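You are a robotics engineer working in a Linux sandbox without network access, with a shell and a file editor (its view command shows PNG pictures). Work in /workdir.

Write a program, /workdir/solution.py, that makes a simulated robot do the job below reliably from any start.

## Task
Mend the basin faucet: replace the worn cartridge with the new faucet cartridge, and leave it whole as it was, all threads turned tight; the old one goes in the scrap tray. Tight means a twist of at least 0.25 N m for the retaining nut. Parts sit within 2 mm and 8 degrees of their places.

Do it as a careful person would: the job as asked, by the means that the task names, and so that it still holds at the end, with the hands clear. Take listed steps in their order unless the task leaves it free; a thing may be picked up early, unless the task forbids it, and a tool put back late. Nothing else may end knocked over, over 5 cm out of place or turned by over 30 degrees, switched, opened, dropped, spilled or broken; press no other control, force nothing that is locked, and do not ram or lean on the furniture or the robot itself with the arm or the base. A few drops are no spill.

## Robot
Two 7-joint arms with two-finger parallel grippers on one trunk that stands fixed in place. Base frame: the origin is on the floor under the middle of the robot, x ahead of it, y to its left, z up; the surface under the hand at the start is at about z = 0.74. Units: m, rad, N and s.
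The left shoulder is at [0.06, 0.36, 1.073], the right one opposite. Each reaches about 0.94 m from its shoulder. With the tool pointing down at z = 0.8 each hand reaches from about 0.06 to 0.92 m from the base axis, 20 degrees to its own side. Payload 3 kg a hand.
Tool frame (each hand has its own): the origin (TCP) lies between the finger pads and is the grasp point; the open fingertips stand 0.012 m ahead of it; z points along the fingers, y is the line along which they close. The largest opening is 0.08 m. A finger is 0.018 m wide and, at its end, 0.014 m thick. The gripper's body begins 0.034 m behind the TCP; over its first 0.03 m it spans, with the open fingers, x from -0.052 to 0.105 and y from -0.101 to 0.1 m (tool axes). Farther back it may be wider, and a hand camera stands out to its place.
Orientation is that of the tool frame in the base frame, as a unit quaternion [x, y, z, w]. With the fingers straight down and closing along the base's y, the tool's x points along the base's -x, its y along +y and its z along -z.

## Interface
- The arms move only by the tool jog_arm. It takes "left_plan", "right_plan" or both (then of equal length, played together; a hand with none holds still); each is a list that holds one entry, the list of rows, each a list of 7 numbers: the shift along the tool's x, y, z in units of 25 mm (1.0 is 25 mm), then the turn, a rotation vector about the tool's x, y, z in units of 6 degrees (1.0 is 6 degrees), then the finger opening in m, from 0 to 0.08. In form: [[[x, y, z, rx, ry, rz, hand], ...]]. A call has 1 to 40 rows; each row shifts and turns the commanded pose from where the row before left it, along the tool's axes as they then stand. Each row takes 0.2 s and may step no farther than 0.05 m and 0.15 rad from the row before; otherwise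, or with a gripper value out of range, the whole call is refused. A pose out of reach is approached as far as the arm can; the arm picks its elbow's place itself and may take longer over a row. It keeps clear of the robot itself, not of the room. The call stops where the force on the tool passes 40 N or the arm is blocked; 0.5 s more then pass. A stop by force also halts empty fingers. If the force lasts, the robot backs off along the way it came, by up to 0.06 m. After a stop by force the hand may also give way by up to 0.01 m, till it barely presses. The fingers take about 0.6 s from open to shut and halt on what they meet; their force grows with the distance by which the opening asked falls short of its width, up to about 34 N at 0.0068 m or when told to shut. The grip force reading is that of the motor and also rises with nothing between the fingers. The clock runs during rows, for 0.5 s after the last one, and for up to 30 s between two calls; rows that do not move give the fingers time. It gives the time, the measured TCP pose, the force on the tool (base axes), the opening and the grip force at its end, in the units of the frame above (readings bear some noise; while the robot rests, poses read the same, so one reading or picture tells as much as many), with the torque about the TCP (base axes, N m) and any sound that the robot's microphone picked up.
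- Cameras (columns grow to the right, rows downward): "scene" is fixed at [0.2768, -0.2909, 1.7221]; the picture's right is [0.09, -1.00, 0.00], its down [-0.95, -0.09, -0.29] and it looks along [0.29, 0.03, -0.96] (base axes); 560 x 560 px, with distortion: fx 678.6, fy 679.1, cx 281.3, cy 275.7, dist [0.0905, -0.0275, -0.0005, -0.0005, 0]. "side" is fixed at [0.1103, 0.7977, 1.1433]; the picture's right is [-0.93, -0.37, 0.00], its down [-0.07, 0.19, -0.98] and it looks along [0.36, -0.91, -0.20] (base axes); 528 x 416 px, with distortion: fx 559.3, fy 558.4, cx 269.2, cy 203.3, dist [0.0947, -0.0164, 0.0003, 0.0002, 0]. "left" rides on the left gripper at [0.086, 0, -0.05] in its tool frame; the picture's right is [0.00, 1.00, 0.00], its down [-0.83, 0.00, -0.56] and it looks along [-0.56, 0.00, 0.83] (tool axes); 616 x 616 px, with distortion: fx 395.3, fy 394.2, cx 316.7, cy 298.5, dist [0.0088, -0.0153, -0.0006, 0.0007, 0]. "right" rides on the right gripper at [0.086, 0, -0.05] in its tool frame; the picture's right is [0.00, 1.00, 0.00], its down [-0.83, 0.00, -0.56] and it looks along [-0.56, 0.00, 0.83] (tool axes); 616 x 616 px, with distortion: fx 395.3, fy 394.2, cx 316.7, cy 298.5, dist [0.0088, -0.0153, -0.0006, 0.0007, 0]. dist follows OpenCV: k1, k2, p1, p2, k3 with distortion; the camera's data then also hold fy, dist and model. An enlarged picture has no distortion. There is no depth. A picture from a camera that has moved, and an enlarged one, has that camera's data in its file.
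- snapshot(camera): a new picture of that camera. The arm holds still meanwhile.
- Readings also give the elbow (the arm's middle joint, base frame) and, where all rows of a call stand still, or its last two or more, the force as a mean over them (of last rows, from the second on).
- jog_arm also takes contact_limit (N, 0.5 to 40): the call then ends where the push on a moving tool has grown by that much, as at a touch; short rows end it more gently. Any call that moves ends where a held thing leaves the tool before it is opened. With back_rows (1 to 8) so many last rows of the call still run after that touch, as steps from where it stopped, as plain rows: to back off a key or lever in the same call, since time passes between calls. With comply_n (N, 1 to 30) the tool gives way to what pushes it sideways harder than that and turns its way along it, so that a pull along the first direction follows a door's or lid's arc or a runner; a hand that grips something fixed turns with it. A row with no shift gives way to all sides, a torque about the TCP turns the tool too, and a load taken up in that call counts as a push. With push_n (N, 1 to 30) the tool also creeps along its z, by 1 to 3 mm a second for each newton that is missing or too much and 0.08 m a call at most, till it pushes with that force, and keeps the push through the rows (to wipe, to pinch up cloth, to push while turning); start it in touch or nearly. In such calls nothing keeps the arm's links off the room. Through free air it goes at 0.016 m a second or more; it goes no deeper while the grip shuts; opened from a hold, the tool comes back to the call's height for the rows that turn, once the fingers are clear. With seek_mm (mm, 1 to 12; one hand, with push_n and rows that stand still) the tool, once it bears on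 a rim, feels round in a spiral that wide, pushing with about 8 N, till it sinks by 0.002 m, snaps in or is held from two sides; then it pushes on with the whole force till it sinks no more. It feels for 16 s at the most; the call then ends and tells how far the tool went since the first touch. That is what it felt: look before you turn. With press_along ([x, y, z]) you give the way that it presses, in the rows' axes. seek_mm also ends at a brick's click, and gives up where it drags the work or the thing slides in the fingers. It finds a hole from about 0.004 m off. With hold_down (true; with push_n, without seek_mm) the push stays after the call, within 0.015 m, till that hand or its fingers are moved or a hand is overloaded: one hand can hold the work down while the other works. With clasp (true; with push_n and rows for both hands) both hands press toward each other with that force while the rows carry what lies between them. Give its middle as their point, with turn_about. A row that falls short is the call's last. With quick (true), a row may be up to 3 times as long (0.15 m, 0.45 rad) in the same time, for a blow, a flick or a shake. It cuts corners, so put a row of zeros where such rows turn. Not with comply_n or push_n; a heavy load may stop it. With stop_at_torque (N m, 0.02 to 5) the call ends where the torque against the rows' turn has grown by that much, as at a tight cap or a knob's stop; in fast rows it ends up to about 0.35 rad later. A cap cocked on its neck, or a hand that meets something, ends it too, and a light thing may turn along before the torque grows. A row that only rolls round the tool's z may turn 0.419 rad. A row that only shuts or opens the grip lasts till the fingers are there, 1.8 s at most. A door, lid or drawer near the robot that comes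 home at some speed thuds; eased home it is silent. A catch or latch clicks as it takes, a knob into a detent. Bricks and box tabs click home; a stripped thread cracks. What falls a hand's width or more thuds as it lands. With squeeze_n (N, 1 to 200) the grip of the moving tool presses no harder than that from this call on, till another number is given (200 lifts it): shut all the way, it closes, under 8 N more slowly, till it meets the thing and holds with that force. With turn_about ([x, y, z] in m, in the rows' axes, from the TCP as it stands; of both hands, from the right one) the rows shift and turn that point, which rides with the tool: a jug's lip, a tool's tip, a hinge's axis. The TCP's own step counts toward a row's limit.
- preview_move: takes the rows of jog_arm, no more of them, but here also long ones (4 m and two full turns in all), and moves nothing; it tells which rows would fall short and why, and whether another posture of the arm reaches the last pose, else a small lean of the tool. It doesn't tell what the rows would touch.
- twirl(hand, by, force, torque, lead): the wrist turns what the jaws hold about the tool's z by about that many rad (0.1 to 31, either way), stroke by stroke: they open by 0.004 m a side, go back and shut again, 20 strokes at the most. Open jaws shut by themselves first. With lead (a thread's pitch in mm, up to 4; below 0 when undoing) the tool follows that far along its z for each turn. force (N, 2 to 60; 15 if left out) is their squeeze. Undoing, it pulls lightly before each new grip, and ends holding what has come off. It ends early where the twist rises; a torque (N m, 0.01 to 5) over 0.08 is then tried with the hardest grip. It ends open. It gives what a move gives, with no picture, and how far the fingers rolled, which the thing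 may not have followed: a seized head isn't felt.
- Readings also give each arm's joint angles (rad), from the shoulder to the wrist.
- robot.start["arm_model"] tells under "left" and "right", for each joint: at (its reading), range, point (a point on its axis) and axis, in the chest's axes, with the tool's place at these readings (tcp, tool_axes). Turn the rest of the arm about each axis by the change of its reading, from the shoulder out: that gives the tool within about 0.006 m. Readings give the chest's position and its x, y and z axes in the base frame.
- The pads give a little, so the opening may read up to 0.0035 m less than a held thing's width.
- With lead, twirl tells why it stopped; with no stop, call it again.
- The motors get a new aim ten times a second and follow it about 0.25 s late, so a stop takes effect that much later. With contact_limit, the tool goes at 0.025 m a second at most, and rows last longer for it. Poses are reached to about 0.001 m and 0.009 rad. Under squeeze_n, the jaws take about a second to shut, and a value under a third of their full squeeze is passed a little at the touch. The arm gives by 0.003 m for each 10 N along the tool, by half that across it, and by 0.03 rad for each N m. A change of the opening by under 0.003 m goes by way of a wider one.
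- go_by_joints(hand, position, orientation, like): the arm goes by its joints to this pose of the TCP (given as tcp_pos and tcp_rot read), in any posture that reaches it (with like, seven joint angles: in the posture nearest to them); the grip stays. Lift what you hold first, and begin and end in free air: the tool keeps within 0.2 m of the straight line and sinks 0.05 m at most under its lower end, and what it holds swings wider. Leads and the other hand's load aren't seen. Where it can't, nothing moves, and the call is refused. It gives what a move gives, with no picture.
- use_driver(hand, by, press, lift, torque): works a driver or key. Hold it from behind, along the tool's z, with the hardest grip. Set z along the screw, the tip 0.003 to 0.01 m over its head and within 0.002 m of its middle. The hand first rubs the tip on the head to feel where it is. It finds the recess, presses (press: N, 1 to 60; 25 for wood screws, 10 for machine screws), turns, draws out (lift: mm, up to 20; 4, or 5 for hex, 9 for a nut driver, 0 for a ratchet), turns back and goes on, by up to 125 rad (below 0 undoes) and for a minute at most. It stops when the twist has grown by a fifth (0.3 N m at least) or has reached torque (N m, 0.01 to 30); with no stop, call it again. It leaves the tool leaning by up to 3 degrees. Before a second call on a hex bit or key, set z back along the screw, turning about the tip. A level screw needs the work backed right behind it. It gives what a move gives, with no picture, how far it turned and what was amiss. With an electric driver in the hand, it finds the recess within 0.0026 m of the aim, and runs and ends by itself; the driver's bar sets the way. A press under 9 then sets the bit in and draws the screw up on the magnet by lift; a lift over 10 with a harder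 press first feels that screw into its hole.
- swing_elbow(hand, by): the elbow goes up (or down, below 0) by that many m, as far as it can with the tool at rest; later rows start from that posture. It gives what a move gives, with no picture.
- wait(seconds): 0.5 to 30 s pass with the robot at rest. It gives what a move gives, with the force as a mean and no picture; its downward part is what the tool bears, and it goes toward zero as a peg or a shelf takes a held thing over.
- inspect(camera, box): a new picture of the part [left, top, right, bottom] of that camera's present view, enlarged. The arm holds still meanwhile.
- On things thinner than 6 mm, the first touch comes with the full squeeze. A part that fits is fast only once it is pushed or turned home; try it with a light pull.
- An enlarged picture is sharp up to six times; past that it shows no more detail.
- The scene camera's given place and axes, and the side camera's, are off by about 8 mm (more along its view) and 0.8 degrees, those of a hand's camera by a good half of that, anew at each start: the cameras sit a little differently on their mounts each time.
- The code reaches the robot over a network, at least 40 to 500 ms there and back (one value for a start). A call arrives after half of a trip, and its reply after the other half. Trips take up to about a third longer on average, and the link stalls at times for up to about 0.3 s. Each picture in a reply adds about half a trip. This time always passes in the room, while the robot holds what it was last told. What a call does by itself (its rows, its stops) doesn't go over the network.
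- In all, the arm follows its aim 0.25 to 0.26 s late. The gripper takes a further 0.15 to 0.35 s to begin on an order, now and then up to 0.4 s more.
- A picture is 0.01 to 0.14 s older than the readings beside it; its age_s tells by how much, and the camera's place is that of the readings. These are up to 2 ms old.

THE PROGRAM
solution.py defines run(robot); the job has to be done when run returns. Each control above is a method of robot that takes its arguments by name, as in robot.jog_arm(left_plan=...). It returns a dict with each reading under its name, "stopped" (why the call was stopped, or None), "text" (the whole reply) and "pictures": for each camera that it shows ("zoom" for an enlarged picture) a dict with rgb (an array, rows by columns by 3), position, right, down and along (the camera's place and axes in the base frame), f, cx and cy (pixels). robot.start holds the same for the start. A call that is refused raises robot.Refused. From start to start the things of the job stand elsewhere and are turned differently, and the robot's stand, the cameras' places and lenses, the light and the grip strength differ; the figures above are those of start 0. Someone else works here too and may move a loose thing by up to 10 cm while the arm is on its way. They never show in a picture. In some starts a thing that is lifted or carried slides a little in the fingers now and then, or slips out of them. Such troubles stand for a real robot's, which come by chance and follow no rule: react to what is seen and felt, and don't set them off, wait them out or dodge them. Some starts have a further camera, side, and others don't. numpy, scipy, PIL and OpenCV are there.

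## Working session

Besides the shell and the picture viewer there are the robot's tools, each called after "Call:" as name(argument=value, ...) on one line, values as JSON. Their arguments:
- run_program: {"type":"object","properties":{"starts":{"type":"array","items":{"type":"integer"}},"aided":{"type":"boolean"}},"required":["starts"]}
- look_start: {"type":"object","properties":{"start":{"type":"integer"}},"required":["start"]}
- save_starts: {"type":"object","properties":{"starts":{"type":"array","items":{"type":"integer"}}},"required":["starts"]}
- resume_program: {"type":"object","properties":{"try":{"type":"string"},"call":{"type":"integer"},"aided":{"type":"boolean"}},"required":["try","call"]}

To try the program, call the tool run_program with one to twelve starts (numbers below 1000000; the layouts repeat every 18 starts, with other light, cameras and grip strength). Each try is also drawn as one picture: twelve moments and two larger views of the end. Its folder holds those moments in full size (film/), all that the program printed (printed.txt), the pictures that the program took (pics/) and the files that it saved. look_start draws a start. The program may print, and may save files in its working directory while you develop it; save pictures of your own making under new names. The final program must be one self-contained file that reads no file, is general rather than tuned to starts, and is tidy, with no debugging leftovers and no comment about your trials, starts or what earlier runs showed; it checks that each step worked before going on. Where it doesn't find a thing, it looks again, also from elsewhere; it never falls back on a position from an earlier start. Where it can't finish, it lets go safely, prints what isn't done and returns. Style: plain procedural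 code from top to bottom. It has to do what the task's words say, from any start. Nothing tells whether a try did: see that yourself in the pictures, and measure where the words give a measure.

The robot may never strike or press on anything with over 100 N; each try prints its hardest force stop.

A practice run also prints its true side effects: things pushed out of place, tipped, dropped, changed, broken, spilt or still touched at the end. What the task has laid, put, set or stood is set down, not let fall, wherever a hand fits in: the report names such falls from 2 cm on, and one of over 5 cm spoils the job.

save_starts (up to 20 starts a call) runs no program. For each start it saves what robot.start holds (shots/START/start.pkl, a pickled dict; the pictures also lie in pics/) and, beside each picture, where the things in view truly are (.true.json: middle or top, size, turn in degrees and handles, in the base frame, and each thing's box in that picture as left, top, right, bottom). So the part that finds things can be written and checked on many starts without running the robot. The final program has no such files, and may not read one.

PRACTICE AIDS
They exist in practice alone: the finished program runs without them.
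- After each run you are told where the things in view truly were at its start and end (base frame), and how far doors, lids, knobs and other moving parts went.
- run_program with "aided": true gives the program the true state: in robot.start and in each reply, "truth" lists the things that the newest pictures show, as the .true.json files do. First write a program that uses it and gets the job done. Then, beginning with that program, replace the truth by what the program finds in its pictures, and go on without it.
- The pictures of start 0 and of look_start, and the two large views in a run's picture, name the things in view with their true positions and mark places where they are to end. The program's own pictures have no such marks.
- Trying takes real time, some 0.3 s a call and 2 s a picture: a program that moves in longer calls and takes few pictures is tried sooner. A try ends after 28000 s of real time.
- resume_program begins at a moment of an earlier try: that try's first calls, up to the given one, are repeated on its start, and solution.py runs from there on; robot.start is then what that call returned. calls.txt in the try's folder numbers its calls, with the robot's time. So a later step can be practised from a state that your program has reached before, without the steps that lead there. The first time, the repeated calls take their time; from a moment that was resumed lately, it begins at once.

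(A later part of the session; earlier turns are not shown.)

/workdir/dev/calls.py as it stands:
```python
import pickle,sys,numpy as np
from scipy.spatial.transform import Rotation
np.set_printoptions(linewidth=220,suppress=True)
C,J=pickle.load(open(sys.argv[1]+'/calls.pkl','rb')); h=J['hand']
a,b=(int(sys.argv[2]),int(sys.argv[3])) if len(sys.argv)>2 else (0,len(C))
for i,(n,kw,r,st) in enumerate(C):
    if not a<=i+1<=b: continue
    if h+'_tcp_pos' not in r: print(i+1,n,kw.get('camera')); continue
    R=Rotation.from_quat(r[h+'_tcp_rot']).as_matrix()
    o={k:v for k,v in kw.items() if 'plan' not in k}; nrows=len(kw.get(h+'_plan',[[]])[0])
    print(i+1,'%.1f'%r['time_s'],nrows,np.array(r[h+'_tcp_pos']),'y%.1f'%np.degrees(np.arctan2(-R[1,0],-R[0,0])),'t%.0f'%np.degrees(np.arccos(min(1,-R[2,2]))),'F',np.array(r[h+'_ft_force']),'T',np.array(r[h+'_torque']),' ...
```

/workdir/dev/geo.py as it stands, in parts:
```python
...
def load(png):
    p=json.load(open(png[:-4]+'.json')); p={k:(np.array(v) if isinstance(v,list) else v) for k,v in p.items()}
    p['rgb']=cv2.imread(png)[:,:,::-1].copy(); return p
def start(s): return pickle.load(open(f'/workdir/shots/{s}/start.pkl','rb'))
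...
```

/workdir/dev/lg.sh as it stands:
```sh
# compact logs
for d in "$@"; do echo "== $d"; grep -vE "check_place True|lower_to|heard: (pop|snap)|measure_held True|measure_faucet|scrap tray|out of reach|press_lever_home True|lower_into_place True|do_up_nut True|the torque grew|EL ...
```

View /tmp/m.png

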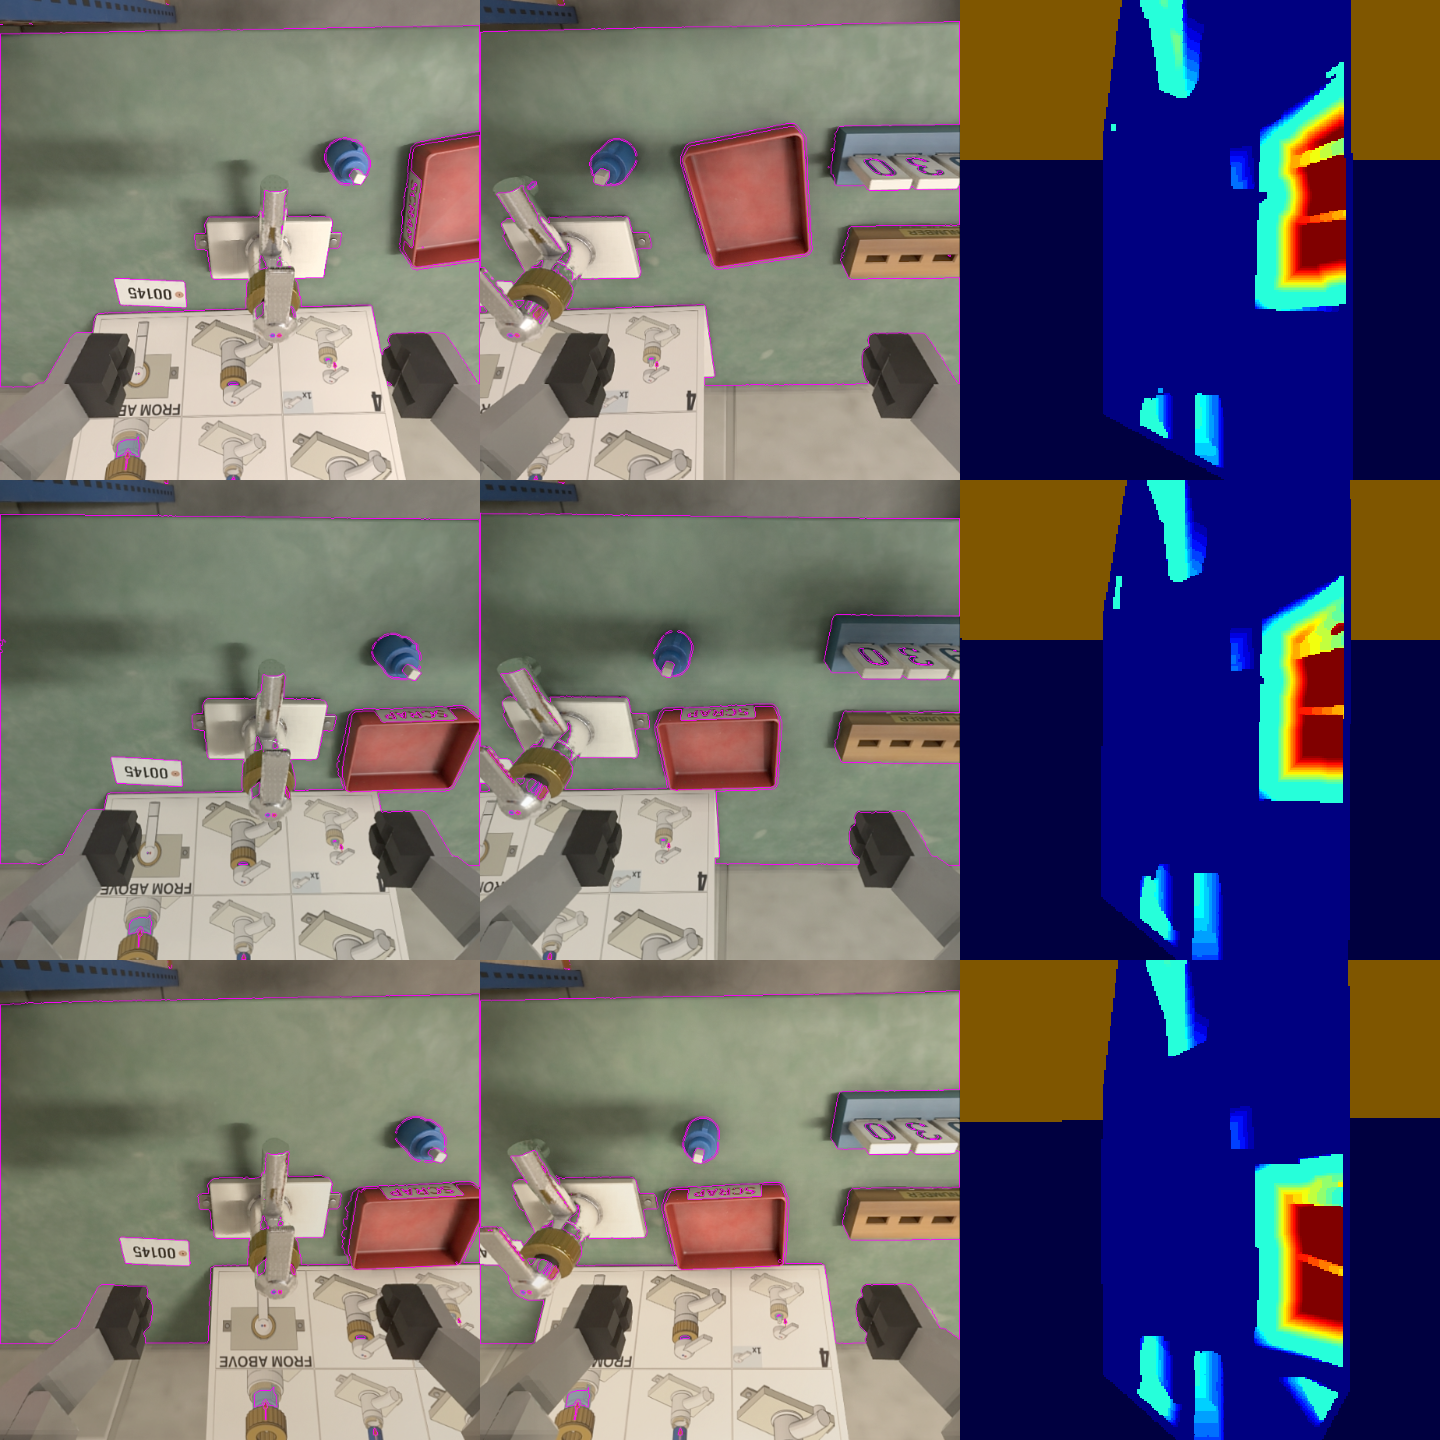

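```bash
cd /workdir && cat > /tmp/el.py <<'E'
import pickle,sys,numpy as np
np.set_printoptions(precision=2,suppress=True,linewidth=200)
C,J=pickle.load(open(sys.argv[1]+'/calls.pkl','rb')); h=J['hand']
for i,(n,kw,r,st) in enumerate(C,1):
    if int(sys.argv[2])<=i<=int(sys.argv[3]) and n in('jog_arm','go_by_joints'):
        print(i,n[:3],np.array(r[h+'_tcp_pos']),np.array(r[h+'_joint angles']),np.array(r[h+'_elbow']),('like %s'%np.array(kw['like'])) if 'like' in kw else '',(r['stopped'] or '')[:50])
E
python3 /tmp/el.py runs/039_start212 44 100; python3 - <<'E'
import pickle,numpy as np
s=pickle.load(open('/workdir/shots/14/start.pkl','rb')); print(s['arm_model']['right']['range'])
C,J=pickle.load(open('/workdir/runs/039_start212/calls.pkl','rb')); print(C[61][2]['text'][:500]); print(C[53][2]['text'][:300])
E
```

```text
46 jog [ 0.52 -0.32  0.9 ] [-2.02 -0.18  2.07  2.83 -0.26 -0.39  0.36] [ 0.17 -0.31  1.38]  
48 jog [ 0.52 -0.32  0.9 ] [-2.04 -0.17  2.08  2.83 -0.28 -0.38  0.37] [ 0.17 -0.31  1.38]  
49 jog [ 0.52 -0.32  0.87] [-2.24 -0.34  2.26  2.79 -0.41 -0.52  0.54] [ 0.21 -0.28  1.35]  
50 jog [ 0.52 -0.32  0.87] [-2.24 -0.34  2.26  2.79 -0.41 -0.52  0.54] [ 0.21 -0.28  1.35]  
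52 jog [ 0.52 -0.32  0.88] [-2.17 -0.26  2.19  2.81 -0.38 -0.46  0.49] [ 0.19 -0.29  1.36]  
54 go_ [ 0.52 -0.32  0.88] [-1.96 -0.47  1.88  2.74 -0.81 -0.56  0.96] [ 0.2  -0.23  1.34] like [-1.93 -0.48  1.85  2.74 -0.84 -0.56  0.99] 
55 jog [ 0.48 -0.38  0.86] [-2.51 -0.46  2.26  2.25 -2.34 -0.57  1.56] [ 0.25 -0.3   1.33]  
56 jog [ 0.46 -0.4   0.77] [-2.67 -0.73  2.44  2.13 -2.4  -0.56  1.28] [ 0.31 -0.29  1.27]  
59 jog [ 0.46 -0.4   0.75] [-2.67 -0.77  2.43  2.13 -2.32 -0.55  1.21] [ 0.32 -0.29  1.26]  
60 jog [ 0.46 -0.4   0.75] [-2.67 -0.77  2.43  2.13 -2.32 -0.55  1.21] [ 0.32 -0.29  1.26]  
61 jog [ 0.46 -0.4   0.8 ] [-2.72 -0.63  2.54  2.11 -2.64 -0.57  1.51] [ 0.3  -0.31  1.29]  
62 go_ [ 0.56 -0.38  0.93] [-1.58  0.18  1.41  2.53 -1.57  0.24  0.09] [ 0.14 -0.43  1.38] like [-2.35 -0.88  2.04  2.2  -2.04 -0.78  0.99] stopped (right hand): the arm was blocked (forearm
63 jog [ 0.55 -0.39  0.93] [-1.66  0.17  1.48  2.55 -1.46  0.24 -0.01] [ 0.14 -0.43  1.38]  stopped in row 3 (right hand): the arm was blocked
64 jog [ 0.55 -0.38  0.94] [-1.86  0.15  1.7   2.57 -1.38  0.24 -0.08] [ 0.13 -0.42  1.38]  stopped in row 6 (right hand): the arm was blocked
65 jog [ 0.55 -0.38  0.95] [-1.91  0.15  1.76  2.58 -1.27  0.26 -0.18] [ 0.12 -0.42  1.39]  stopped in row 3 (right hand): the arm was blocked
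66 go_ [ 0.55 -0.38  0.95] [-2.39  0.06  2.24  2.6  -1.13  0.17 -0.27] [ 0.13 -0.39  1.39] like [-2.55  0.03  2.4   2.6  -1.11  0.15 -0.28] 
67 jog [ 0.51 -0.37  0.92] [-2.26 -0.15  2.3   2.33 -0.09  1.01 -0.52] [ 0.17 -0.32  1.38]  
71 jog [ 0.51 -0.45  0.84] [-2.48 -0.48  2.24  2.29  0.67  0.99  0.05] [ 0.25 -0.3   1.33]  
74 jog [ 0.46 -0.4   0.8 ] [-2.39 -0.3   2.42  2.65  0.65  0.32 -1.67] [ 0.21 -0.29  1.36]  
77 go_ [ 0.46 -0.4   0.81] [-2.36 -0.31  2.4   2.65  0.7   0.33 -1.71] [ 0.21 -0.29  1.36] like [-2.32 -0.33  2.36  2.65  0.72  0.34 -1.71] 
78 jog [ 0.46 -0.4   0.89] [-2.08  0.2   1.91  2.7  -0.38  0.55 -0.93] [ 0.11 -0.43  1.39]  stopped in row 6 (right hand): the arm was blocked
79 jog [ 0.46 -0.4   0.89] [-2.18  0.17  2.02  2.7  -0.32  0.54 -0.98] [ 0.11 -0.42  1.39]  stopped in row 3 (right hand): the arm was blocked
80 jog [ 0.46 -0.4   0.91] [-2.32  0.2   2.18  2.7  -0.33  0.58 -0.96] [ 0.1  -0.42  1.39]  stopped in row 4 (right hand): the arm was blocked
81 go_ [ 0.46 -0.4   0.91] [-2.55  0.16  2.41  2.71 -0.23  0.57 -1.04] [ 0.1 -0.4  1.4] like [-2.7   0.14  2.58  2.71 -0.16  0.56 -1.08] 
82 jog [ 0.46 -0.4   0.94] [-2.47  0.29  2.33  2.68 -0.36  0.7  -0.93] [ 0.07 -0.43  1.39]  stopped in row 5 (right hand): the arm was blocked
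83 jog [ 0.46 -0.4   0.94] [-2.56  0.27  2.43  2.69 -0.31  0.69 -0.97] [ 0.07 -0.42  1.4 ]  stopped in row 3 (right hand): the arm was blocked
84 jog [ 0.46 -0.4   0.95] [-2.6   0.29  2.48  2.68 -0.31  0.72 -0.97] [ 0.06 -0.42  1.4 ]  stopped in row 4 (right hand): the arm was blocked
85 go_ [ 0.46 -0.4   0.95] [-2.51  0.31  2.38  2.68 -0.36  0.73 -0.93] [ 0.06 -0.43  1.39] like [-2.75  0.26  2.63  2.69 -0.23  0.71 -1.03] stopped (right hand): the arm was blocked (forearm
86 jog [ 0.46 -0.4   0.94] [-2.59  0.29  2.47  2.69 -0.31  0.71 -0.97] [ 0.07 -0.42  1.39]  stopped in row 1 (right hand): the arm was blocked
87 jog [ 0.46 -0.4   0.95] [-2.62  0.3   2.5   2.68 -0.31  0.73 -0.97] [ 0.06 -0.42  1.4 ]  stopped in row 5 (right hand): the arm was blocked
88 jog [ 0.46 -0.4   0.96] [-2.65  0.33  2.54  2.68 -0.31  0.77 -0.97] [ 0.05 -0.42  1.4 ]  stopped in row 4 (right hand): the arm was blocked
89 go_ [ 0.46 -0.4   0.96] [-2.57  0.35  2.45  2.67 -0.36  0.78 -0.94] [ 0.05 -0.43  1.39] like [-2.73  0.31  2.61  2.68 -0.27  0.76 -1.  ] stopped (right hand): the arm was blocked (forearm
90 jog [ 0.46 -0.4   0.96] [-2.64  0.33  2.52  2.67 -0.32  0.77 -0.96] [ 0.05 -0.42  1.39]  stopped in row 2 (right hand): the arm was blocked
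91 jog [ 0.46 -0.4   0.96] [-2.66  0.33  2.54  2.67 -0.31  0.78 -0.97] [ 0.05 -0.42  1.39]  stopped in row 5 (right hand): the arm was blocked
92 jog [ 0.45 -0.4   0.97] [-2.67  0.35  2.56  2.67 -0.32  0.81 -0.96] [ 0.04 -0.42  1.39]  stopped in row 4 (right hand): the arm was blocked
95 jog [ 0.49 -0.37  0.97] [-2.34  0.29  2.32  2.56 -0.33  0.83 -0.14] [ 0.08 -0.43  1.39]  stopped in row 9 (right hand): the arm was blocked
96 jog [ 0.49 -0.37  0.98] [-2.44  0.28  2.43  2.56 -0.29  0.85 -0.17] [ 0.07 -0.42  1.39]  stopped in row 6 (right hand): the arm was blocked
97 jog [ 0.49 -0.37  0.98] [-2.36  0.31  2.35  2.55 -0.35  0.87 -0.26] [ 0.07 -0.43  1.39]  stopped in row 4 (right hand): the arm was blocked
98 go_ [ 0.49 -0.37  0.98] [-2.51  0.28  2.5   2.56 -0.28  0.85 -0.31] [ 0.07 -0.41  1.4 ] like [-2.67  0.25  2.66  2.56 -0.2   0.84 -0.37] 
99 jog [ 0.54 -0.32  0.91] [-2.19 -0.1   2.28  2.45  0.13  0.63  0.85] [ 0.16 -0.32  1.38]  
100 jog [ 0.54 -0.32  0.91] [-2.19 -0.1   2.28  2.45  0.13  0.63  0.85] [ 0.16 -0.33  1.38]  
[[-2.86234, 2.86234], [-1.72788, 1.72788], [-2.86234, 2.86234], [0.10472, 3.03687], [-2.86234, 2.86234], [-0.57596, 3.12414], [-3.64774, 2.07694]]
time_s: 142.7
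left_tcp_pos: [0.3386, 0.1843, 1.153]
left_tcp_rot: [0.0, 1.0, -0.001, 0.0]
left_ft_force: [-0.2, 0.1, -0.2]
left_torque: [0.0, -0.01, 0.02]
left_grip_width: 0.0796
left_grip_force: 0.0
left_joint angles: [0.26, -0.756, 0.234, 2.52, 0.164, 1.367, 0.4]
left_elbow: [-0.0977, 0.3825, 1.3593]
right_tcp_pos: [0.5557, -0.3848, 0.9345]
right_tcp_rot: [-0.534, 0.797, -0.229, 0.167]
right_ft_force: [-0.4, -0.6, -0.6]
right_torque: [0.03, 0.0, -0.05]
right_grip_width: 0.0633
right_grip_force
time_s: 118.5
left_tcp_pos: [0.3393, 0.1832, 1.1531]
left_tcp_rot: [0.0, 1.0, 0.0, 0.0]
left_ft_force: [0.9, 0.2, 0.0]
left_torque: [0.01, 0.02, 0.01]
left_grip_width: 0.0796
left_grip_force: 0.1
left_joint angles: [0.26, -0.756, 0.234, 2.52, 0.164, 1.368, 0.4]
left_elbow: [-0.0977, 0.3825, 1.3593]
```

```bash
cd /workdir && python3 /tmp/el.py runs/039_start212 1 45 | cut -c1-150 | awk 'NR%2==1 || /go_/'; cat > /tmp/el2.py <<'E'
import pickle,sys,numpy as np,glob
for run in sorted(glob.glob('runs/03[69]_*')):
    C,J=pickle.load(open(run+'/calls.pkl','rb')); h=J['hand']
    Q=np.array([r[h+'_joint angles'] for n,kw,r,st in C if n in('jog_arm','go_by_joints') and h+'_elbow' in r]); E=np.array([r[h+'_elbow'] for n,kw,r,st in C if n in('jog_arm','go_by_joints')])
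    print(run[5:],J['top'][0].round(2),'J1',Q[:,0].min().round(1),Q[:,0].max().round(1),'J2',Q[:,1].min().round(2),'J3',Q[:,2].min().round(1),Q[:,2].max().round(1),'J5',Q[:,4].min().round(1),Q[:,4].max().round(1),'J6',Q[:,5].min().round(2),'Ey',E[:,1].min().round(3),'goes',sum(n=='go_by_joints' for n,*_ in C))
E
python3 /tmp/el2.py
```

```text
2 go_ [ 0.42 -0.49  1.08] [-0.33 -0.53 -0.02  2.57 -0.01  1.1  -0.35] [-0.03 -0.33  1.39] like [ 0.28  0.46  0.35  1.49 -0.17  1.21  0.66] 
4 jog [ 0.54 -0.33  1.08] [-0.18 -0.22  0.23  2.29  0.06  1.07  0.01] [ 0.07 -0.34  1.4 ]  
7 jog [ 0.54 -0.32  0.97] [-0.19 -0.03  0.28  2.4   0.01  0.77  1.19] [ 0.13 -0.35  1.39]  
11 jog [ 0.51 -0.32  0.94] [-0.16 -0.07  0.25  2.54  0.03  0.67  0.07] [ 0.12 -0.35  1.4 ]  
15 jog [ 0.54 -0.32  0.96] [-0.14 -0.04  0.22  2.42  0.01  0.76 -1.02] [ 0.13 -0.35  1.39]  
18 jog [ 0.54 -0.32  0.9 ] [-0.13  0.1   0.21  2.45 -0.03  0.6   0.1 ] [ 0.17 -0.36  1.38]  stopped in row 15 (right hand): the force on the t
20 jog [ 0.39 -0.34  1.02] [-0.08 -0.64  0.14  2.81  0.11  0.96 -0.03] [-0.06 -0.34  1.37]  
24 jog [ 0.64 -0.14  0.92] [ 0.01  0.61  0.39  1.6  -0.07  1.29  0.49] [ 0.3  -0.33  1.29]  
32 jog [ 0.54 -0.32  0.9 ] [-0.21  0.1   0.29  2.46 -0.05  0.59  0.12] [ 0.17 -0.36  1.38]  
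34 jog [ 0.54 -0.32  0.87] [-0.2   0.17  0.28  2.46 -0.1   0.51  0.15] [ 0.19 -0.37  1.37]  
36 jog [ 0.54 -0.32  0.9 ] [-0.21  0.11  0.29  2.46 -0.06  0.57  0.12] [ 0.18 -0.36  1.38]  stopped in row 6 (right hand): the held thing left
38 jog [ 0.54 -0.32  0.92] [-0.21  0.06  0.29  2.46 -0.03  0.63  0.1 ] [ 0.16 -0.36  1.38]  
42 jog [ 0.51 -0.32  0.93] [-0.2  -0.05  0.29  2.55  0.03  0.65  0.06] [ 0.13 -0.35  1.39]  
036_start200 0.64 J1 -0.2 0.3 J2 -0.74 J3 -0.2 0.4 J5 -1.1 0.4 J6 0.29 Ey -0.393 goes 3
036_start201 0.64 J1 -0.2 0.4 J2 -0.74 J3 -0.3 0.4 J5 -0.2 0.3 J6 0.22 Ey -0.387 goes 3
036_start202 0.64 J1 -0.2 0.3 J2 -1.01 J3 -0.2 0.3 J5 -0.2 0.2 J6 0.15 Ey -0.393 goes 4
036_start203 0.59 J1 -0.2 0.5 J2 -0.78 J3 -0.3 0.4 J5 -0.2 0.3 J6 0.18 Ey -0.383 goes 4
036_start204 0.54 J1 -2.3 0.3 J2 -1.02 J3 -0.2 2.5 J5 -0.2 1.2 J6 0.11 Ey -0.384 goes 5
036_start205 0.74 J1 -0.1 2.0 J2 -0.73 J3 -2.4 0.2 J5 -0.2 1.5 J6 0.34 Ey -0.389 goes 3
036_start206 0.59 J1 -0.0 2.3 J2 -1.16 J3 -2.5 0.3 J5 -0.4 1.8 J6 0.18 Ey -0.372 goes 2
036_start207 0.54 J1 -0.2 0.5 J2 -0.74 J3 -0.4 0.5 J5 -0.2 0.6 J6 0.0 Ey -0.397 goes 6
036_start208 0.54 J1 -1.9 0.2 J2 -0.73 J3 -0.2 2.5 J5 -1.0 1.3 J6 0.1 Ey -0.398 goes 8
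039_start209 0.64 J1 -0.2 0.5 J2 -0.87 J3 -0.2 0.3 J5 -0.2 0.3 J6 0.29 Ey -0.396 goes 3
039_start210 0.54 J1 -0.2 1.2 J2 -0.64 J3 -1.0 0.8 J5 -0.2 2.0 J6 -0.41 Ey -0.385 goes 8
039_start211 0.59 J1 -0.2 2.0 J2 -0.48 J3 -1.5 0.4 J5 -2.1 2.6 J6 -0.02 Ey -0.436 goes 8
039_start212 0.54 J1 -2.7 2.3 J2 -0.77 J3 -1.4 2.6 J5 -2.6 2.6 J6 -0.57 Ey -0.433 goes 17
039_start213 0.64 J1 -0.2 0.2 J2 -0.61 J3 -0.2 0.5 J5 -0.2 0.4 J6 0.3 Ey -0.389 goes 2
039_start214 0.64 J1 -2.4 0.3 J2 -1.21 J3 -0.2 2.4 J5 -0.2 2.6 J6 0.3 Ey -0.384 goes 5
039_start215 0.54 J1 -2.4 0.3 J2 -1.08 J3 -0.1 2.5 J5 -0.4 2.7 J6 -0.48 Ey -0.382 goes 5
039_start216 0.64 J1 -0.0 0.5 J2 -0.81 J3 -0.4 0.2 J5 -0.3 0.3 J6 0.13 Ey -0.404 goes 4
```

```bash
cd /workdir && cat > /tmp/el3.py <<'E'
import pickle,sys,numpy as np,glob
from scipy.spatial.transform import Rotation
np.set_printoptions(precision=2,suppress=True,linewidth=200)
for run in sorted(glob.glob('runs/03[569]_*')):
    C,J=pickle.load(open(run+'/calls.pkl','rb')); h=J['hand']; prev=None; tw=False
    for i,(n,kw,r,st) in enumerate(C,1):
        if n in('jog_arm','go_by_joints'):
            q=np.array(r[h+'_joint angles']); t=abs(q[0])>1.2 or abs(q[4])>1.3
            if t!=tw: print(run[5:],i,'/',len(C),n[:3],'TW' if t else 'ok',prev,'->',q,np.array(r[h+'_tcp_pos']),Rotation.from_quat(r[h+'_tcp_rot']).as_matrix()[:,2])
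            tw=t; prev=q
E
python3 /tmp/el3.py
```

```text
035_start0 78 / 222 jog TW [ 0.55  0.53 -0.83  1.89  0.33  1.26 -0.35] -> [ 0.52  0.48 -0.56  2.38  1.89  0.2  -1.7 ] [ 0.53 -0.47  0.8 ] [ 0.39 -0.03 -0.92]
035_start0 86 / 222 jog ok [ 0.52  0.56 -0.56  2.34  1.97  0.23 -1.76] -> [ 0.43  0.99 -0.75  1.58  0.43  1.63 -0.41] [ 0.57 -0.46  0.81] [-0.71  0.06 -0.7 ]
035_start0 98 / 222 jog TW [ 0.62  0.58 -0.92  1.89  0.4   1.28 -0.39] -> [ 0.61  0.51 -0.65  2.39  1.86  0.24 -1.66] [ 0.53 -0.47  0.8 ] [ 0.39 -0.03 -0.92]
035_start0 106 / 222 jog ok [ 0.6   0.58 -0.64  2.35  1.96  0.28 -1.73] -> [ 0.46  1.01 -0.8   1.58  0.47  1.64 -0.44] [ 0.57 -0.46  0.81] [-0.71  0.06 -0.7 ]
035_start0 130 / 222 jog TW [ 0.44  1.03 -0.76  1.62  0.45  1.68 -0.42] -> [ 0.47  0.17 -0.59  2.47  1.93  0.2  -2.04] [ 0.54 -0.47  0.89] [ 0.56  0.05 -0.83]
035_start0 133 / 222 jog ok [ 0.47  0.11 -0.58  2.49  1.83  0.16 -1.96] -> [ 0.45  0.56 -0.74  1.81  0.32  1.29 -0.34] [ 0.62 -0.48  0.92] [-0.35  0.04 -0.94]
035_start0 152 / 222 jog TW [ 0.31  0.94 -0.6   1.64  0.32  1.62 -0.34] -> [ 0.01  0.15 -0.13  2.46  1.96  0.14 -2.12] [ 0.54 -0.47  0.89] [ 0.56  0.05 -0.83]
035_start0 157 / 222 jog ok [ 0.06  0.36 -0.24  2.43  2.37  0.31 -2.56] -> [ 0.02  0.43 -0.24  1.83  0.06  1.23 -0.15] [ 0.61 -0.48  0.92] [-0.34  0.03 -0.94]
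035_start0 170 / 222 jog TW [-0.01  0.8  -0.2   1.68 -0.01  1.46 -0.21] -> [ 1.67  1.27 -1.03  2.62  2.44  0.58 -0.91] [ 0.46 -0.39  0.77] [ 0.51 -0.24 -0.82]
035_start0 174 / 222 jog ok [ 1.77  1.18 -1.07  2.71  2.4   0.53 -0.89] -> [ 1.1   0.69 -1.36  2.16  0.73  1.34 -0.25] [ 0.53 -0.42  0.92] [-0.31  0.14 -0.94]
035_start0 222 / 222 jog TW [ 0.99  0.71 -0.95  2.05  0.81  0.83 -1.32] -> [ 2.3   0.96 -2.5   2.48  0.51  1.53 -1.33] [ 0.39 -0.34  1.15] [-0.01 -0.   -1.  ]
035_start11 92 / 126 jog TW [ 1.16  0.48 -0.62  2.6  -0.24  0.12  1.7 ] -> [ 1.38  0.43 -0.69  2.63 -0.18  0.19  1.77] [ 0.42 -0.13  0.78] [ 0.19 -0.23 -0.95]
035_start11 101 / 126 jog ok [ 1.25  0.34 -1.05  2.21  0.55  1.14  0.29] -> [ 0.89  0.35 -0.34  2.65  0.5   0.01  0.1 ] [ 0.47 -0.19  0.8 ] [ 0.2  -0.   -0.98]
035_start11 113 / 126 jog TW [ 1.18  0.36 -0.92  2.12  0.43  1.18  0.09] -> [ 2.07 -0.4  -1.77  2.65 -2.01  0.55  2.08] [ 0.47 -0.19  0.87] [ 0.57 -0.02 -0.82]
035_start14 61 / 309 jog TW [-0.05  0.15 -0.2   2.73  1.25  0.67  0.44] -> [-0.06  0.28 -0.18  2.67  1.37  0.67  0.32] [ 0.41 -0.4   0.78] [ 0.16  0.54 -0.82]
035_start14 73 / 309 jog ok [0.15 0.13 0.01 2.8  1.33 0.62 0.37] -> [ 0.12 -0.11  0.07  2.58  0.25  0.98  0.44] [ 0.42 -0.26  0.92] [-0.31  0.14 -0.94]
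035_start14 79 / 309 jog TW [ 0.12 -0.11  0.07  2.58  0.25  0.98  0.44] -> [-0.85 -1.03  2.17  2.78  2.02  0.26 -0.11] [ 0.36 -0.23  0.8 ] [ 0.51 -0.23 -0.82]
035_start14 202 / 309 jog ok [-1.81 -0.08  2.32  2.39  0.42  0.96  0.64] -> [-0.95 -0.96  1.9   2.39  0.82  0.94  1.76] [ 0.37 -0.07  0.82] [ 0.04 -0.39 -0.92]
035_start14 211 / 309 jog TW [-1.03 -1.01  2.02  2.35  0.89  0.89  1.76] -> [-1.51 -0.64  2.21  2.47 -0.01  1.08 -0.49] [ 0.36 -0.25  0.81] [-0.26 -0.76 -0.59]
035_start14 309 / 309 jog ok [-1.88 -0.33  1.88  2.3   0.35  1.14 -0.18] -> [-0.99 -0.74  0.76  2.29  0.36  1.78 -0.38] [ 0.39 -0.35  1.15] [-0.33  0.02 -0.94]
036_start204 133 / 250 jog TW [-0.51  0.08  0.78  2.37  0.08  1.04  0.31] -> [-1.43 -0.09  1.88  2.81  0.27  0.31  1.93] [ 0.41 -0.22  0.84] [ 0.01 -0.   -1.  ]
036_start204 250 / 250 jog ok [-1.55 -0.54  1.64  2.4   0.74  0.86 -0.44] -> [-0.89 -1.02  0.68  2.49  0.56  1.55 -0.5 ] [ 0.39 -0.33  1.15] [ 0.  0. -1.]
036_start205 140 / 290 jog TW [ 0.72  0.79 -0.53  1.34  0.6   1.42  0.53] -> [ 1.55  1.46 -1.43  1.75  1.48  1.41  1.96] [ 0.62 -0.05  0.84] [ 0. -0. -1.]
036_start205 148 / 290 jog ok [ 1.05  1.3  -1.45  1.6   1.31  1.45 -0.37] -> [ 0.99  1.28 -1.43  1.57  1.29  1.44 -0.54] [ 0.74 -0.32  0.91] [-0.    0.01 -1.  ]
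036_start205 151 / 290 jog TW [ 1.    1.28 -1.43  1.58  1.29  1.44 -0.54] -> [ 0.99  1.33 -1.38  1.58  1.33  1.38 -0.55] [ 0.74 -0.32  0.87] [ 0.    0.01 -1.  ]
036_start205 153 / 290 jog ok [ 0.99  1.33 -1.38  1.58  1.33  1.38 -0.55] -> [ 0.99  1.26 -1.42  1.58  1.27  1.43 -0.55] [ 0.74 -0.32  0.92] [ 0.    0.01 -1.  ]
036_start205 162 / 290 jog TW [ 0.92  1.23 -1.44  1.62  1.04  1.73 -0.57] -> [ 1.23  1.29 -1.29  2.15  1.48  1.19 -1.16] [ 0.59 -0.38  0.79] [-0. -0. -1.]
036_start205 169 / 290 jog ok [ 1.21  1.31 -1.24  2.14  1.51  1.16 -1.17] -> [ 0.99  1.23 -1.37  1.59  1.23  1.38 -1.4 ] [ 0.74 -0.32  0.91] [ 0. -0. -1.]
036_start205 237 / 290 jog TW [ 0.92  1.16 -1.12  1.87  1.26  1.04 -1.92] -> [ 0.89  1.2  -1.05  1.85  1.3   1.   -1.92] [ 0.67 -0.41  0.75] [ 0. -0. -1.]
036_start205 242 / 290 jog ok [ 0.89  1.2  -1.05  1.85  1.3   1.   -1.93] -> [ 0.9   1.19 -1.08  1.86  1.29  1.02 -1.92] [ 0.67 -0.41  0.77] [ 0.  0. -1.]
036_start205 290 / 290 jog TW [ 0.95  1.08 -1.27  1.58  1.06  1.31 -0.47] -> [ 2.01  1.18 -2.38  2.46  0.7   1.7  -0.68] [ 0.39 -0.34  1.15] [-0.    0.01 -1.  ]
036_start206 236 / 301 jog TW [ 0.38  0.19 -0.21  2.72  0.16  0.23  0.64] -> [ 2.05  0.62 -1.14  2.84  1.48  0.26  0.13] [ 0.37 -0.25  0.81] [ 0.24 -0.17 -0.96]
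036_start206 282 / 301 jog ok [ 1.22  0.49 -1.15  2.25  0.63  0.79 -0.36] -> [ 1.17  0.52 -1.09  2.25  0.67  0.76 -0.38] [ 0.59 -0.32  0.89] [-0.   -0.01 -1.  ]
036_start206 293 / 301 jog TW [ 1.13  0.53 -1.04  2.25  0.69  0.75 -0.39] -> [ 1.24  0.43 -1.18  2.25  0.56  0.81 -0.3 ] [ 0.59 -0.32  0.92] [-0.01 -0.   -1.  ]
036_start206 294 / 301 jog ok [ 1.24  0.43 -1.18  2.25  0.56  0.81 -0.3 ] -> [ 0.83  0.69 -0.99  1.67  0.56  1.47 -0.21] [ 0.65 -0.33  0.96] [-0.33  0.04 -0.94]
036_start206 297 / 301 jog TW [ 0.83  0.69 -0.99  1.67  0.56  1.47 -0.21] -> [ 1.25  0.41 -1.19  2.25  0.54  0.8  -0.3 ] [ 0.59 -0.32  0.93] [ 0. -0. -1.]
036_start208 134 / 272 jog TW [-1.04 -0.33  1.72  2.79  0.85  0.44  1.77] -> [-1.39 -0.39  2.1   2.74  1.06  0.38  1.61] [ 0.38 -0.19  0.8 ] [ 0.  0. -1.]
036_start208 138 / 272 go_ ok [-1.3  -0.34  2.    2.76  0.93  0.39  1.71] -> [-1.13 -0.57  1.86  2.72  1.2   0.59  1.54] [ 0.38 -0.19  0.82] [-0. -0. -1.]
036_start208 139 / 272 jog TW [-1.13 -0.57  1.86  2.72  1.2   0.59  1.54] -> [-1.74 -0.21  1.84  2.45  0.35  0.65 -0.17] [ 0.54 -0.32  0.91] [ 0.01  0.   -1.  ]
036_start208 172 / 272 jog ok [-1.75 -0.29  2.24  2.71  0.74  0.33  0.6 ] -> [-0.85  0.09  1.01  2.39  0.15  0.99  0.52] [ 0.49 -0.26  0.92] [-0.3   0.15 -0.94]
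039_start210 55 / 202 jog TW [ 0.01 -0.26 -0.26  2.93  0.79  0.44 -1.95] -> [ 0.11  0.27 -0.25  2.71  1.62  0.42 -2.71] [ 0.4  -0.42  0.77] [ 0.21  0.32 -0.92]
039_start210 68 / 202 jog ok [ 0.07  0.28 -0.32  2.59  1.81  0.29 -2.29] -> [-0.16  0.26 -0.01  2.09 -0.17  1.12 -0.35] [ 0.56 -0.47  0.92] [-0.33 -0.1  -0.94]
039_start210 96 / 202 jog TW [ 1.19  0.12 -0.75  2.13  0.25  1.25  0.36] -> [ 1.2   0.43 -0.61  1.94  0.49  1.19  0.41] [0.48 0.01 0.92] [-0.34  0.02 -0.94]
039_start210 103 / 202 jog ok [ 1.2   0.43 -0.61  1.94  0.49  1.19  0.41] -> [ 0.28  0.52  0.6   2.41  0.9  -0.09  1.66] [0.42 0.01 0.79] [ 0.09  0.38 -0.92]
039_start211 77 / 310 jog TW [ 0.83  0.11 -0.6   2.33  0.18  1.07  0.18] -> [ 1.28 -0.28 -1.15  2.8  -2.14  0.3   2.07] [ 0.42 -0.24  0.89] [ 0.56  0.04 -0.82]
039_start211 79 / 310 jog ok [ 1.25 -0.26 -1.11  2.8  -2.13  0.29  2.06] -> [ 1.18 -0.28 -1.06  2.85 -1.26  0.28  1.25] [ 0.42 -0.24  0.9 ] [ 0.33  0.02 -0.94]
039_start211 81 / 310 jog TW [ 1.15 -0.27 -1.03  2.85 -1.24  0.27  1.24] -> [ 1.26 -0.27 -1.14  2.8  -2.12  0.28  2.06] [ 0.42 -0.24  0.9 ] [ 0.56  0.04 -0.83]
039_start211 102 / 310 jog ok [ 1.61  0.6  -1.51  2.56  0.82  0.95 -0.58] -> [ 0.62  1.11 -0.93  1.72  0.51  1.76 -0.56] [ 0.49 -0.46  0.8 ] [-0.84  0.06 -0.54]
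039_start211 113 / 310 jog TW [ 0.98  0.71 -1.28  2.07  0.61  1.31 -0.57] -> [ 0.97  0.61 -1.    2.54  1.98  0.48 -1.75] [ 0.49 -0.47  0.8 ] [ 0.39 -0.   -0.92]
039_start211 123 / 310 jog ok [ 1.22  0.82 -0.88  2.04  0.8   1.64 -0.14] -> [ 1.18  0.87 -0.83  2.02  0.84  1.6  -0.15] [ 0.41 -0.15  0.78] [-0.77  0.06 -0.63]
039_start211 126 / 310 jog TW [ 1.19  0.82 -0.85  2.04  0.81  1.62 -0.14] -> [ 1.31  0.76 -0.92  2.18  0.58  1.45 -0.37] [ 0.4  -0.21  0.81] [-0.7  -0.2  -0.69]
039_start211 144 / 310 jog ok [ 1.29  0.26 -0.75  2.72  0.68  0.29 -1.5 ] -> [ 1.2   0.62 -1.11  2.23  0.81  0.79  0.41] [ 0.59 -0.32  0.87] [ 0. -0. -1.]
039_start211 210 / 310 jog TW [ 1.16  0.51 -0.93  2.26  0.69  0.67 -0.25] -> [ 1.22  0.48 -1.    2.27  0.65  0.7  -0.22] [ 0.58 -0.26  0.88] [ 0. -0. -1.]
039_start211 211 / 310 jog ok [ 1.22  0.48 -1.    2.27  0.65  0.7  -0.22] -> [ 0.88  0.7  -0.9   1.7   0.56  1.4  -0.13] [ 0.64 -0.26  0.92] [-0.34  0.02 -0.94]
039_start211 238 / 310 jog TW [ 0.93  0.7  -0.88  1.7   0.46  1.37 -0.38] -> [ 1.38  0.77 -1.18  2.23  1.02  0.87  1.12] [ 0.58 -0.26  0.86] [ 0.  0. -1.]
039_start211 244 / 310 jog ok [ 1.3   0.82 -1.08  2.21  1.08  0.82  1.09] -> [ 0.88  0.68 -0.96  1.77  0.68  1.38  0.09] [ 0.64 -0.29  0.92] [-0.31  0.14 -0.94]
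039_start211 258 / 310 jog TW [ 0.87  0.44 -0.48  2.39  1.14  0.02 -0.65] -> [ 1.28  0.56 -0.87  2.16  0.68  0.71  0.02] [ 0.57 -0.14  0.86] [ 0.  0. -1.]
039_start211 261 / 310 jog ok [ 1.28  0.56 -0.87  2.16  0.68  0.71  0.02] -> [ 1.19  0.65 -0.75  2.14  0.76  0.64 -0.03] [ 0.57 -0.14  0.81] [ 0.  0. -1.]
039_start211 263 / 310 jog TW [ 1.19  0.65 -0.75  2.14  0.76  0.64 -0.03] -> [ 1.26  0.55 -0.84  2.16  0.66  0.7   0.04] [ 0.57 -0.14  0.85] [ 0.  0. -1.]
039_start211 264 / 310 jog ok [ 1.26  0.55 -0.84  2.16  0.66  0.7   0.04] -> [ 1.    0.68 -0.82  1.68  0.58  1.39  0.06] [ 0.62 -0.14  0.92] [-0.34  0.02 -0.94]
039_start211 270 / 310 jog TW [ 1.03  0.64 -0.83  1.74  0.57  1.36  0.07] -> [ 1.43  0.39 -0.87  2.08  0.54  1.17  0.32] [ 0.46 -0.04  0.92] [-0.34  0.02 -0.94]
039_start211 283 / 310 jog ok [ 1.32  0.31 -0.89  2.46  0.47  0.54 -0.07] -> [ 1.08  0.35 -1.    2.26  0.44  0.74 -0.24] [ 0.59 -0.32  0.91] [-0.01 -0.   -1.  ]
039_start211 310 / 310 jog TW [ 1.08  0.53 -1.03  2.04  0.29  1.14 -0.75] -> [ 1.31 -0.27 -1.08  2.13 -0.37  1.49 -0.25] [ 0.51 -0.33  1.08] [-0.27 -0.22 -0.94]
039_start212 46 / 428 jog TW [-0.2  -0.05  0.29  2.55  0.03  0.65  0.06] -> [-2.02 -0.18  2.07  2.83 -0.26 -0.39  0.36] [ 0.52 -0.32  0.9 ] [ 0.57  0.   -0.82]
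039_start212 229 / 428 jog ok [-1.65 -0.24  1.9   2.6   0.47  0.52 -0.01] -> [-1.19  0.21  1.25  2.45 -0.34  0.65 -0.55] [ 0.54 -0.32  0.91] [ 0. -0. -1.]
039_start212 361 / 428 jog TW [ 1.04  0.44 -0.37  1.85  0.31  1.22  0.26] -> [ 2.24  1.18 -1.37  2.37  1.72  1.01  2.01] [0.42 0.01 0.85] [ 0.17  0.24 -0.96]
039_start214 130 / 314 jog TW [0.23 0.23 0.05 2.13 0.13 1.1  0.3 ] -> [-1.7  -0.32  2.19  2.57  0.62  0.46  1.71] [ 0.47 -0.19  0.84] [ 0.  0. -1.]
039_start215 108 / 363 jog TW [-0.29  0.29  0.9   2.2  -0.12  1.1   0.41] -> [-1.26 -0.73  2.19  2.8  -0.09 -0.41  1.26] [ 0.39 -0.1   0.79] [ 0.57 -0.01 -0.82]
039_start215 316 / 363 jog ok [-1.42 -0.77  2.01  2.6   1.38  0.69  0.15] -> [-1.19 -0.5   1.37  2.73  0.82  0.7  -0.78] [ 0.44 -0.34  0.89] [-0.  0. -1.]
039_start215 317 / 363 jog TW [-1.19 -0.5   1.37  2.73  0.82  0.7  -0.78] -> [-2.42 -0.44  2.4   2.61  1.    0.35 -2.09] [ 0.45 -0.44  0.78] [ 0.  0. -1.]
039_start215 363 / 363 jog ok [-1.54 -0.72  1.61  2.38  0.92  0.98 -0.55] -> [-0.98 -1.07  0.72  2.48  0.62  1.61 -0.57] [ 0.39 -0.33  1.15] [-0. -0. -1.]
```

```bash
cd /workdir && python3 dev/calls.py runs/039_start216 73 100 | grep -E "snap|insp" | tr '\n' ' '; python3 dev/calls.py runs/039_start214 303 314 | grep -E "snap|insp" | tr '\n' ' ';python3 dev/calls.py runs/039_start211 186 310 | grep -E "snap|insp" | tr '\n' ' '; sh dev/lg.sh runs/039_start211 | sed -n '5,50p' | cut -c1-110
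```

```text
78 snapshot right 80 snapshot right 82 snapshot right 83 snapshot right 84 inspect right 87 snapshot right 88 snapshot right 89 inspect right 91 snapshot right 92 snapshot right 93 inspect right 95 snapshot right 96 snapshot right 97 inspect right 100 snapshot right 306 snapshot right 308 snapshot right 310 snapshot right 311 snapshot right 312 inspect right 190 snapshot right 192 snapshot right 193 snapshot right 194 inspect right 196 snapshot right 197 snapshot right 198 inspect right 207 snapshot scene 212 snapshot right 213 snapshot right 214 inspect right 217 snapshot right 223 snapshot right 224 snapshot right 225 inspect right 228 snapshot right 234 snapshot right 235 snapshot right 236 inspect right 239 snapshot right 245 snapshot right 246 snapshot right 247 inspect right 251 snapshot right 255 snapshot right 259 snapshot right 260 snapshot right 265 snapshot right 267 snapshot right 268 snapshot right 269 inspect right 271 snapshot right 272 snapshot right 273 inspect right 276 snapshot right 280 snapshot right 284 snapshot right 296 snapshot right 302 snapshot right 303 inspect right 305 snapshot right 306 snapshot right 307 inspect right #40 DROP ('lever', 6) from [29. 36. 139.]
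#41 LANDED [65. 52. -4.] yaw 42 tilt 175
#42 !! glide Slipped()
#46 measure_lever FAILED
#46 find_on_faucet False lever at [0. 0. 124.] y0 t0 ERR [64.7 51.5 127.6] y-42.1 truetilt 175
#52 find lever at [111.2 92.6 25.7] y-139 t176 ERR [-46.5 -41. 29.3] y179.4 truetilt 175
#54 grip yaw 101 pitch 0 way 0 cost 3.42
#65 set_down [0.167 -0.08 0.03 ] yaw -24 pitch -6
#66 measure_held False lever at [166.7 -81.1 49.8] y96 t175 inhand [0.3 0.3 -1.1]
#73 find lever at [167.3 -82.6 25.7] y94 t176 ERR [-3.6 63.9 29.3] y-179.7 truetilt 175
#75 grip yaw 4 pitch 34 way 0 cost 2.43
#77 glide BUMP : the arm was blocked (forearm on something outside); the commanded pose is now 
#81 glide BUMP the arm was blocked (forearm on something outside); the commanded pose is now t
#83 take_loose FAILED
#88 find lever at [167.5 -82.6 25.7] y94 t176 ERR [-3.8 64. 29.3] y-179.7 truetilt 175
#90 grip yaw 4 pitch 34 way 0 cost 2.83
#100 set_down [0.094 0.137 0.021] yaw -4 pitch -57
#102 measure_held False lever at [96.8 136.7 55. ] y87 t89 inhand [0.7 0.3 1.4]
#109 find lever at [94.9 144.5 21. ] y-0 t90 ERR [-13. 30.2 19.6] y7.4 truetilt 91
#111 grip yaw -1 pitch 23 way 0 cost 1.29
#120 set_down [0.181 -0.168 0.015] yaw -4 pitch -52
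#122 measure_held False lever at [181.4 -167.6 59.6] y78 t16 inhand [-4.2 0. 4.8]
#124 set_down FAILED
#125 set_down [0.189 -0.113 0.015] yaw 16 pitch -46
#126 measure_held False lever at [190.4 -111.1 58.8] y98 t21 inhand [-4.2 0. 4.8]
#143 find lever at [174.1 -105.7 -0.7] y80 t0 ERR [-0.1 0.5 -1.1] y-0.7 truetilt 0
#143 bring DONE lever
#182 set_down [0.08 0.088 0.018] yaw 66 pitch 0
#184 DROP ('nut', 5) from [41. 47. 107.]
#185 LANDED [54. 42. 13.] yaw 34 tilt 35
#186 !! glide Slipped()
#194 find nut at [55.6 41. 0. ] y-109 t0 ERR [-1.8 1.3 -13.1] y-142.8 truetilt 35
#194 bring DONE nut
#204 set_down [0.034 -0.18 0.067] yaw -4 pitch 0
#206 DROP ('worn', 4) from [12. -61. 54.]
#207 LANDED [11. -61. 20.] yaw -1 tilt 0
#208 !! glide Slipped()
#214 find worn at [11.6 -61.3 18. ] y-1 t0 ERR [-0.2 0.6 -2.1] y-0.4 truetilt 0
#215 grip yaw -1 pitch 0 way 0 cost 0.00
#221 take_loose FAILED
#225 find worn at [11.3 -61.4 18. ] y-1 t0 ERR [0.1 0.6 -2.1] y-0.3 truetilt 0
#226 grip yaw 89 pitch 0 way 0 cost 0.01
#232 take_loose FAILED
#236 find worn at [11.5 -62.1 18. ] y-1 t0 ERR [-0.2 1.3 -2.1] y-0.4 truetilt 0
#237 grip yaw -91 pitch 0 way 0 cost 0.02
#243 take_loose FAILED
```

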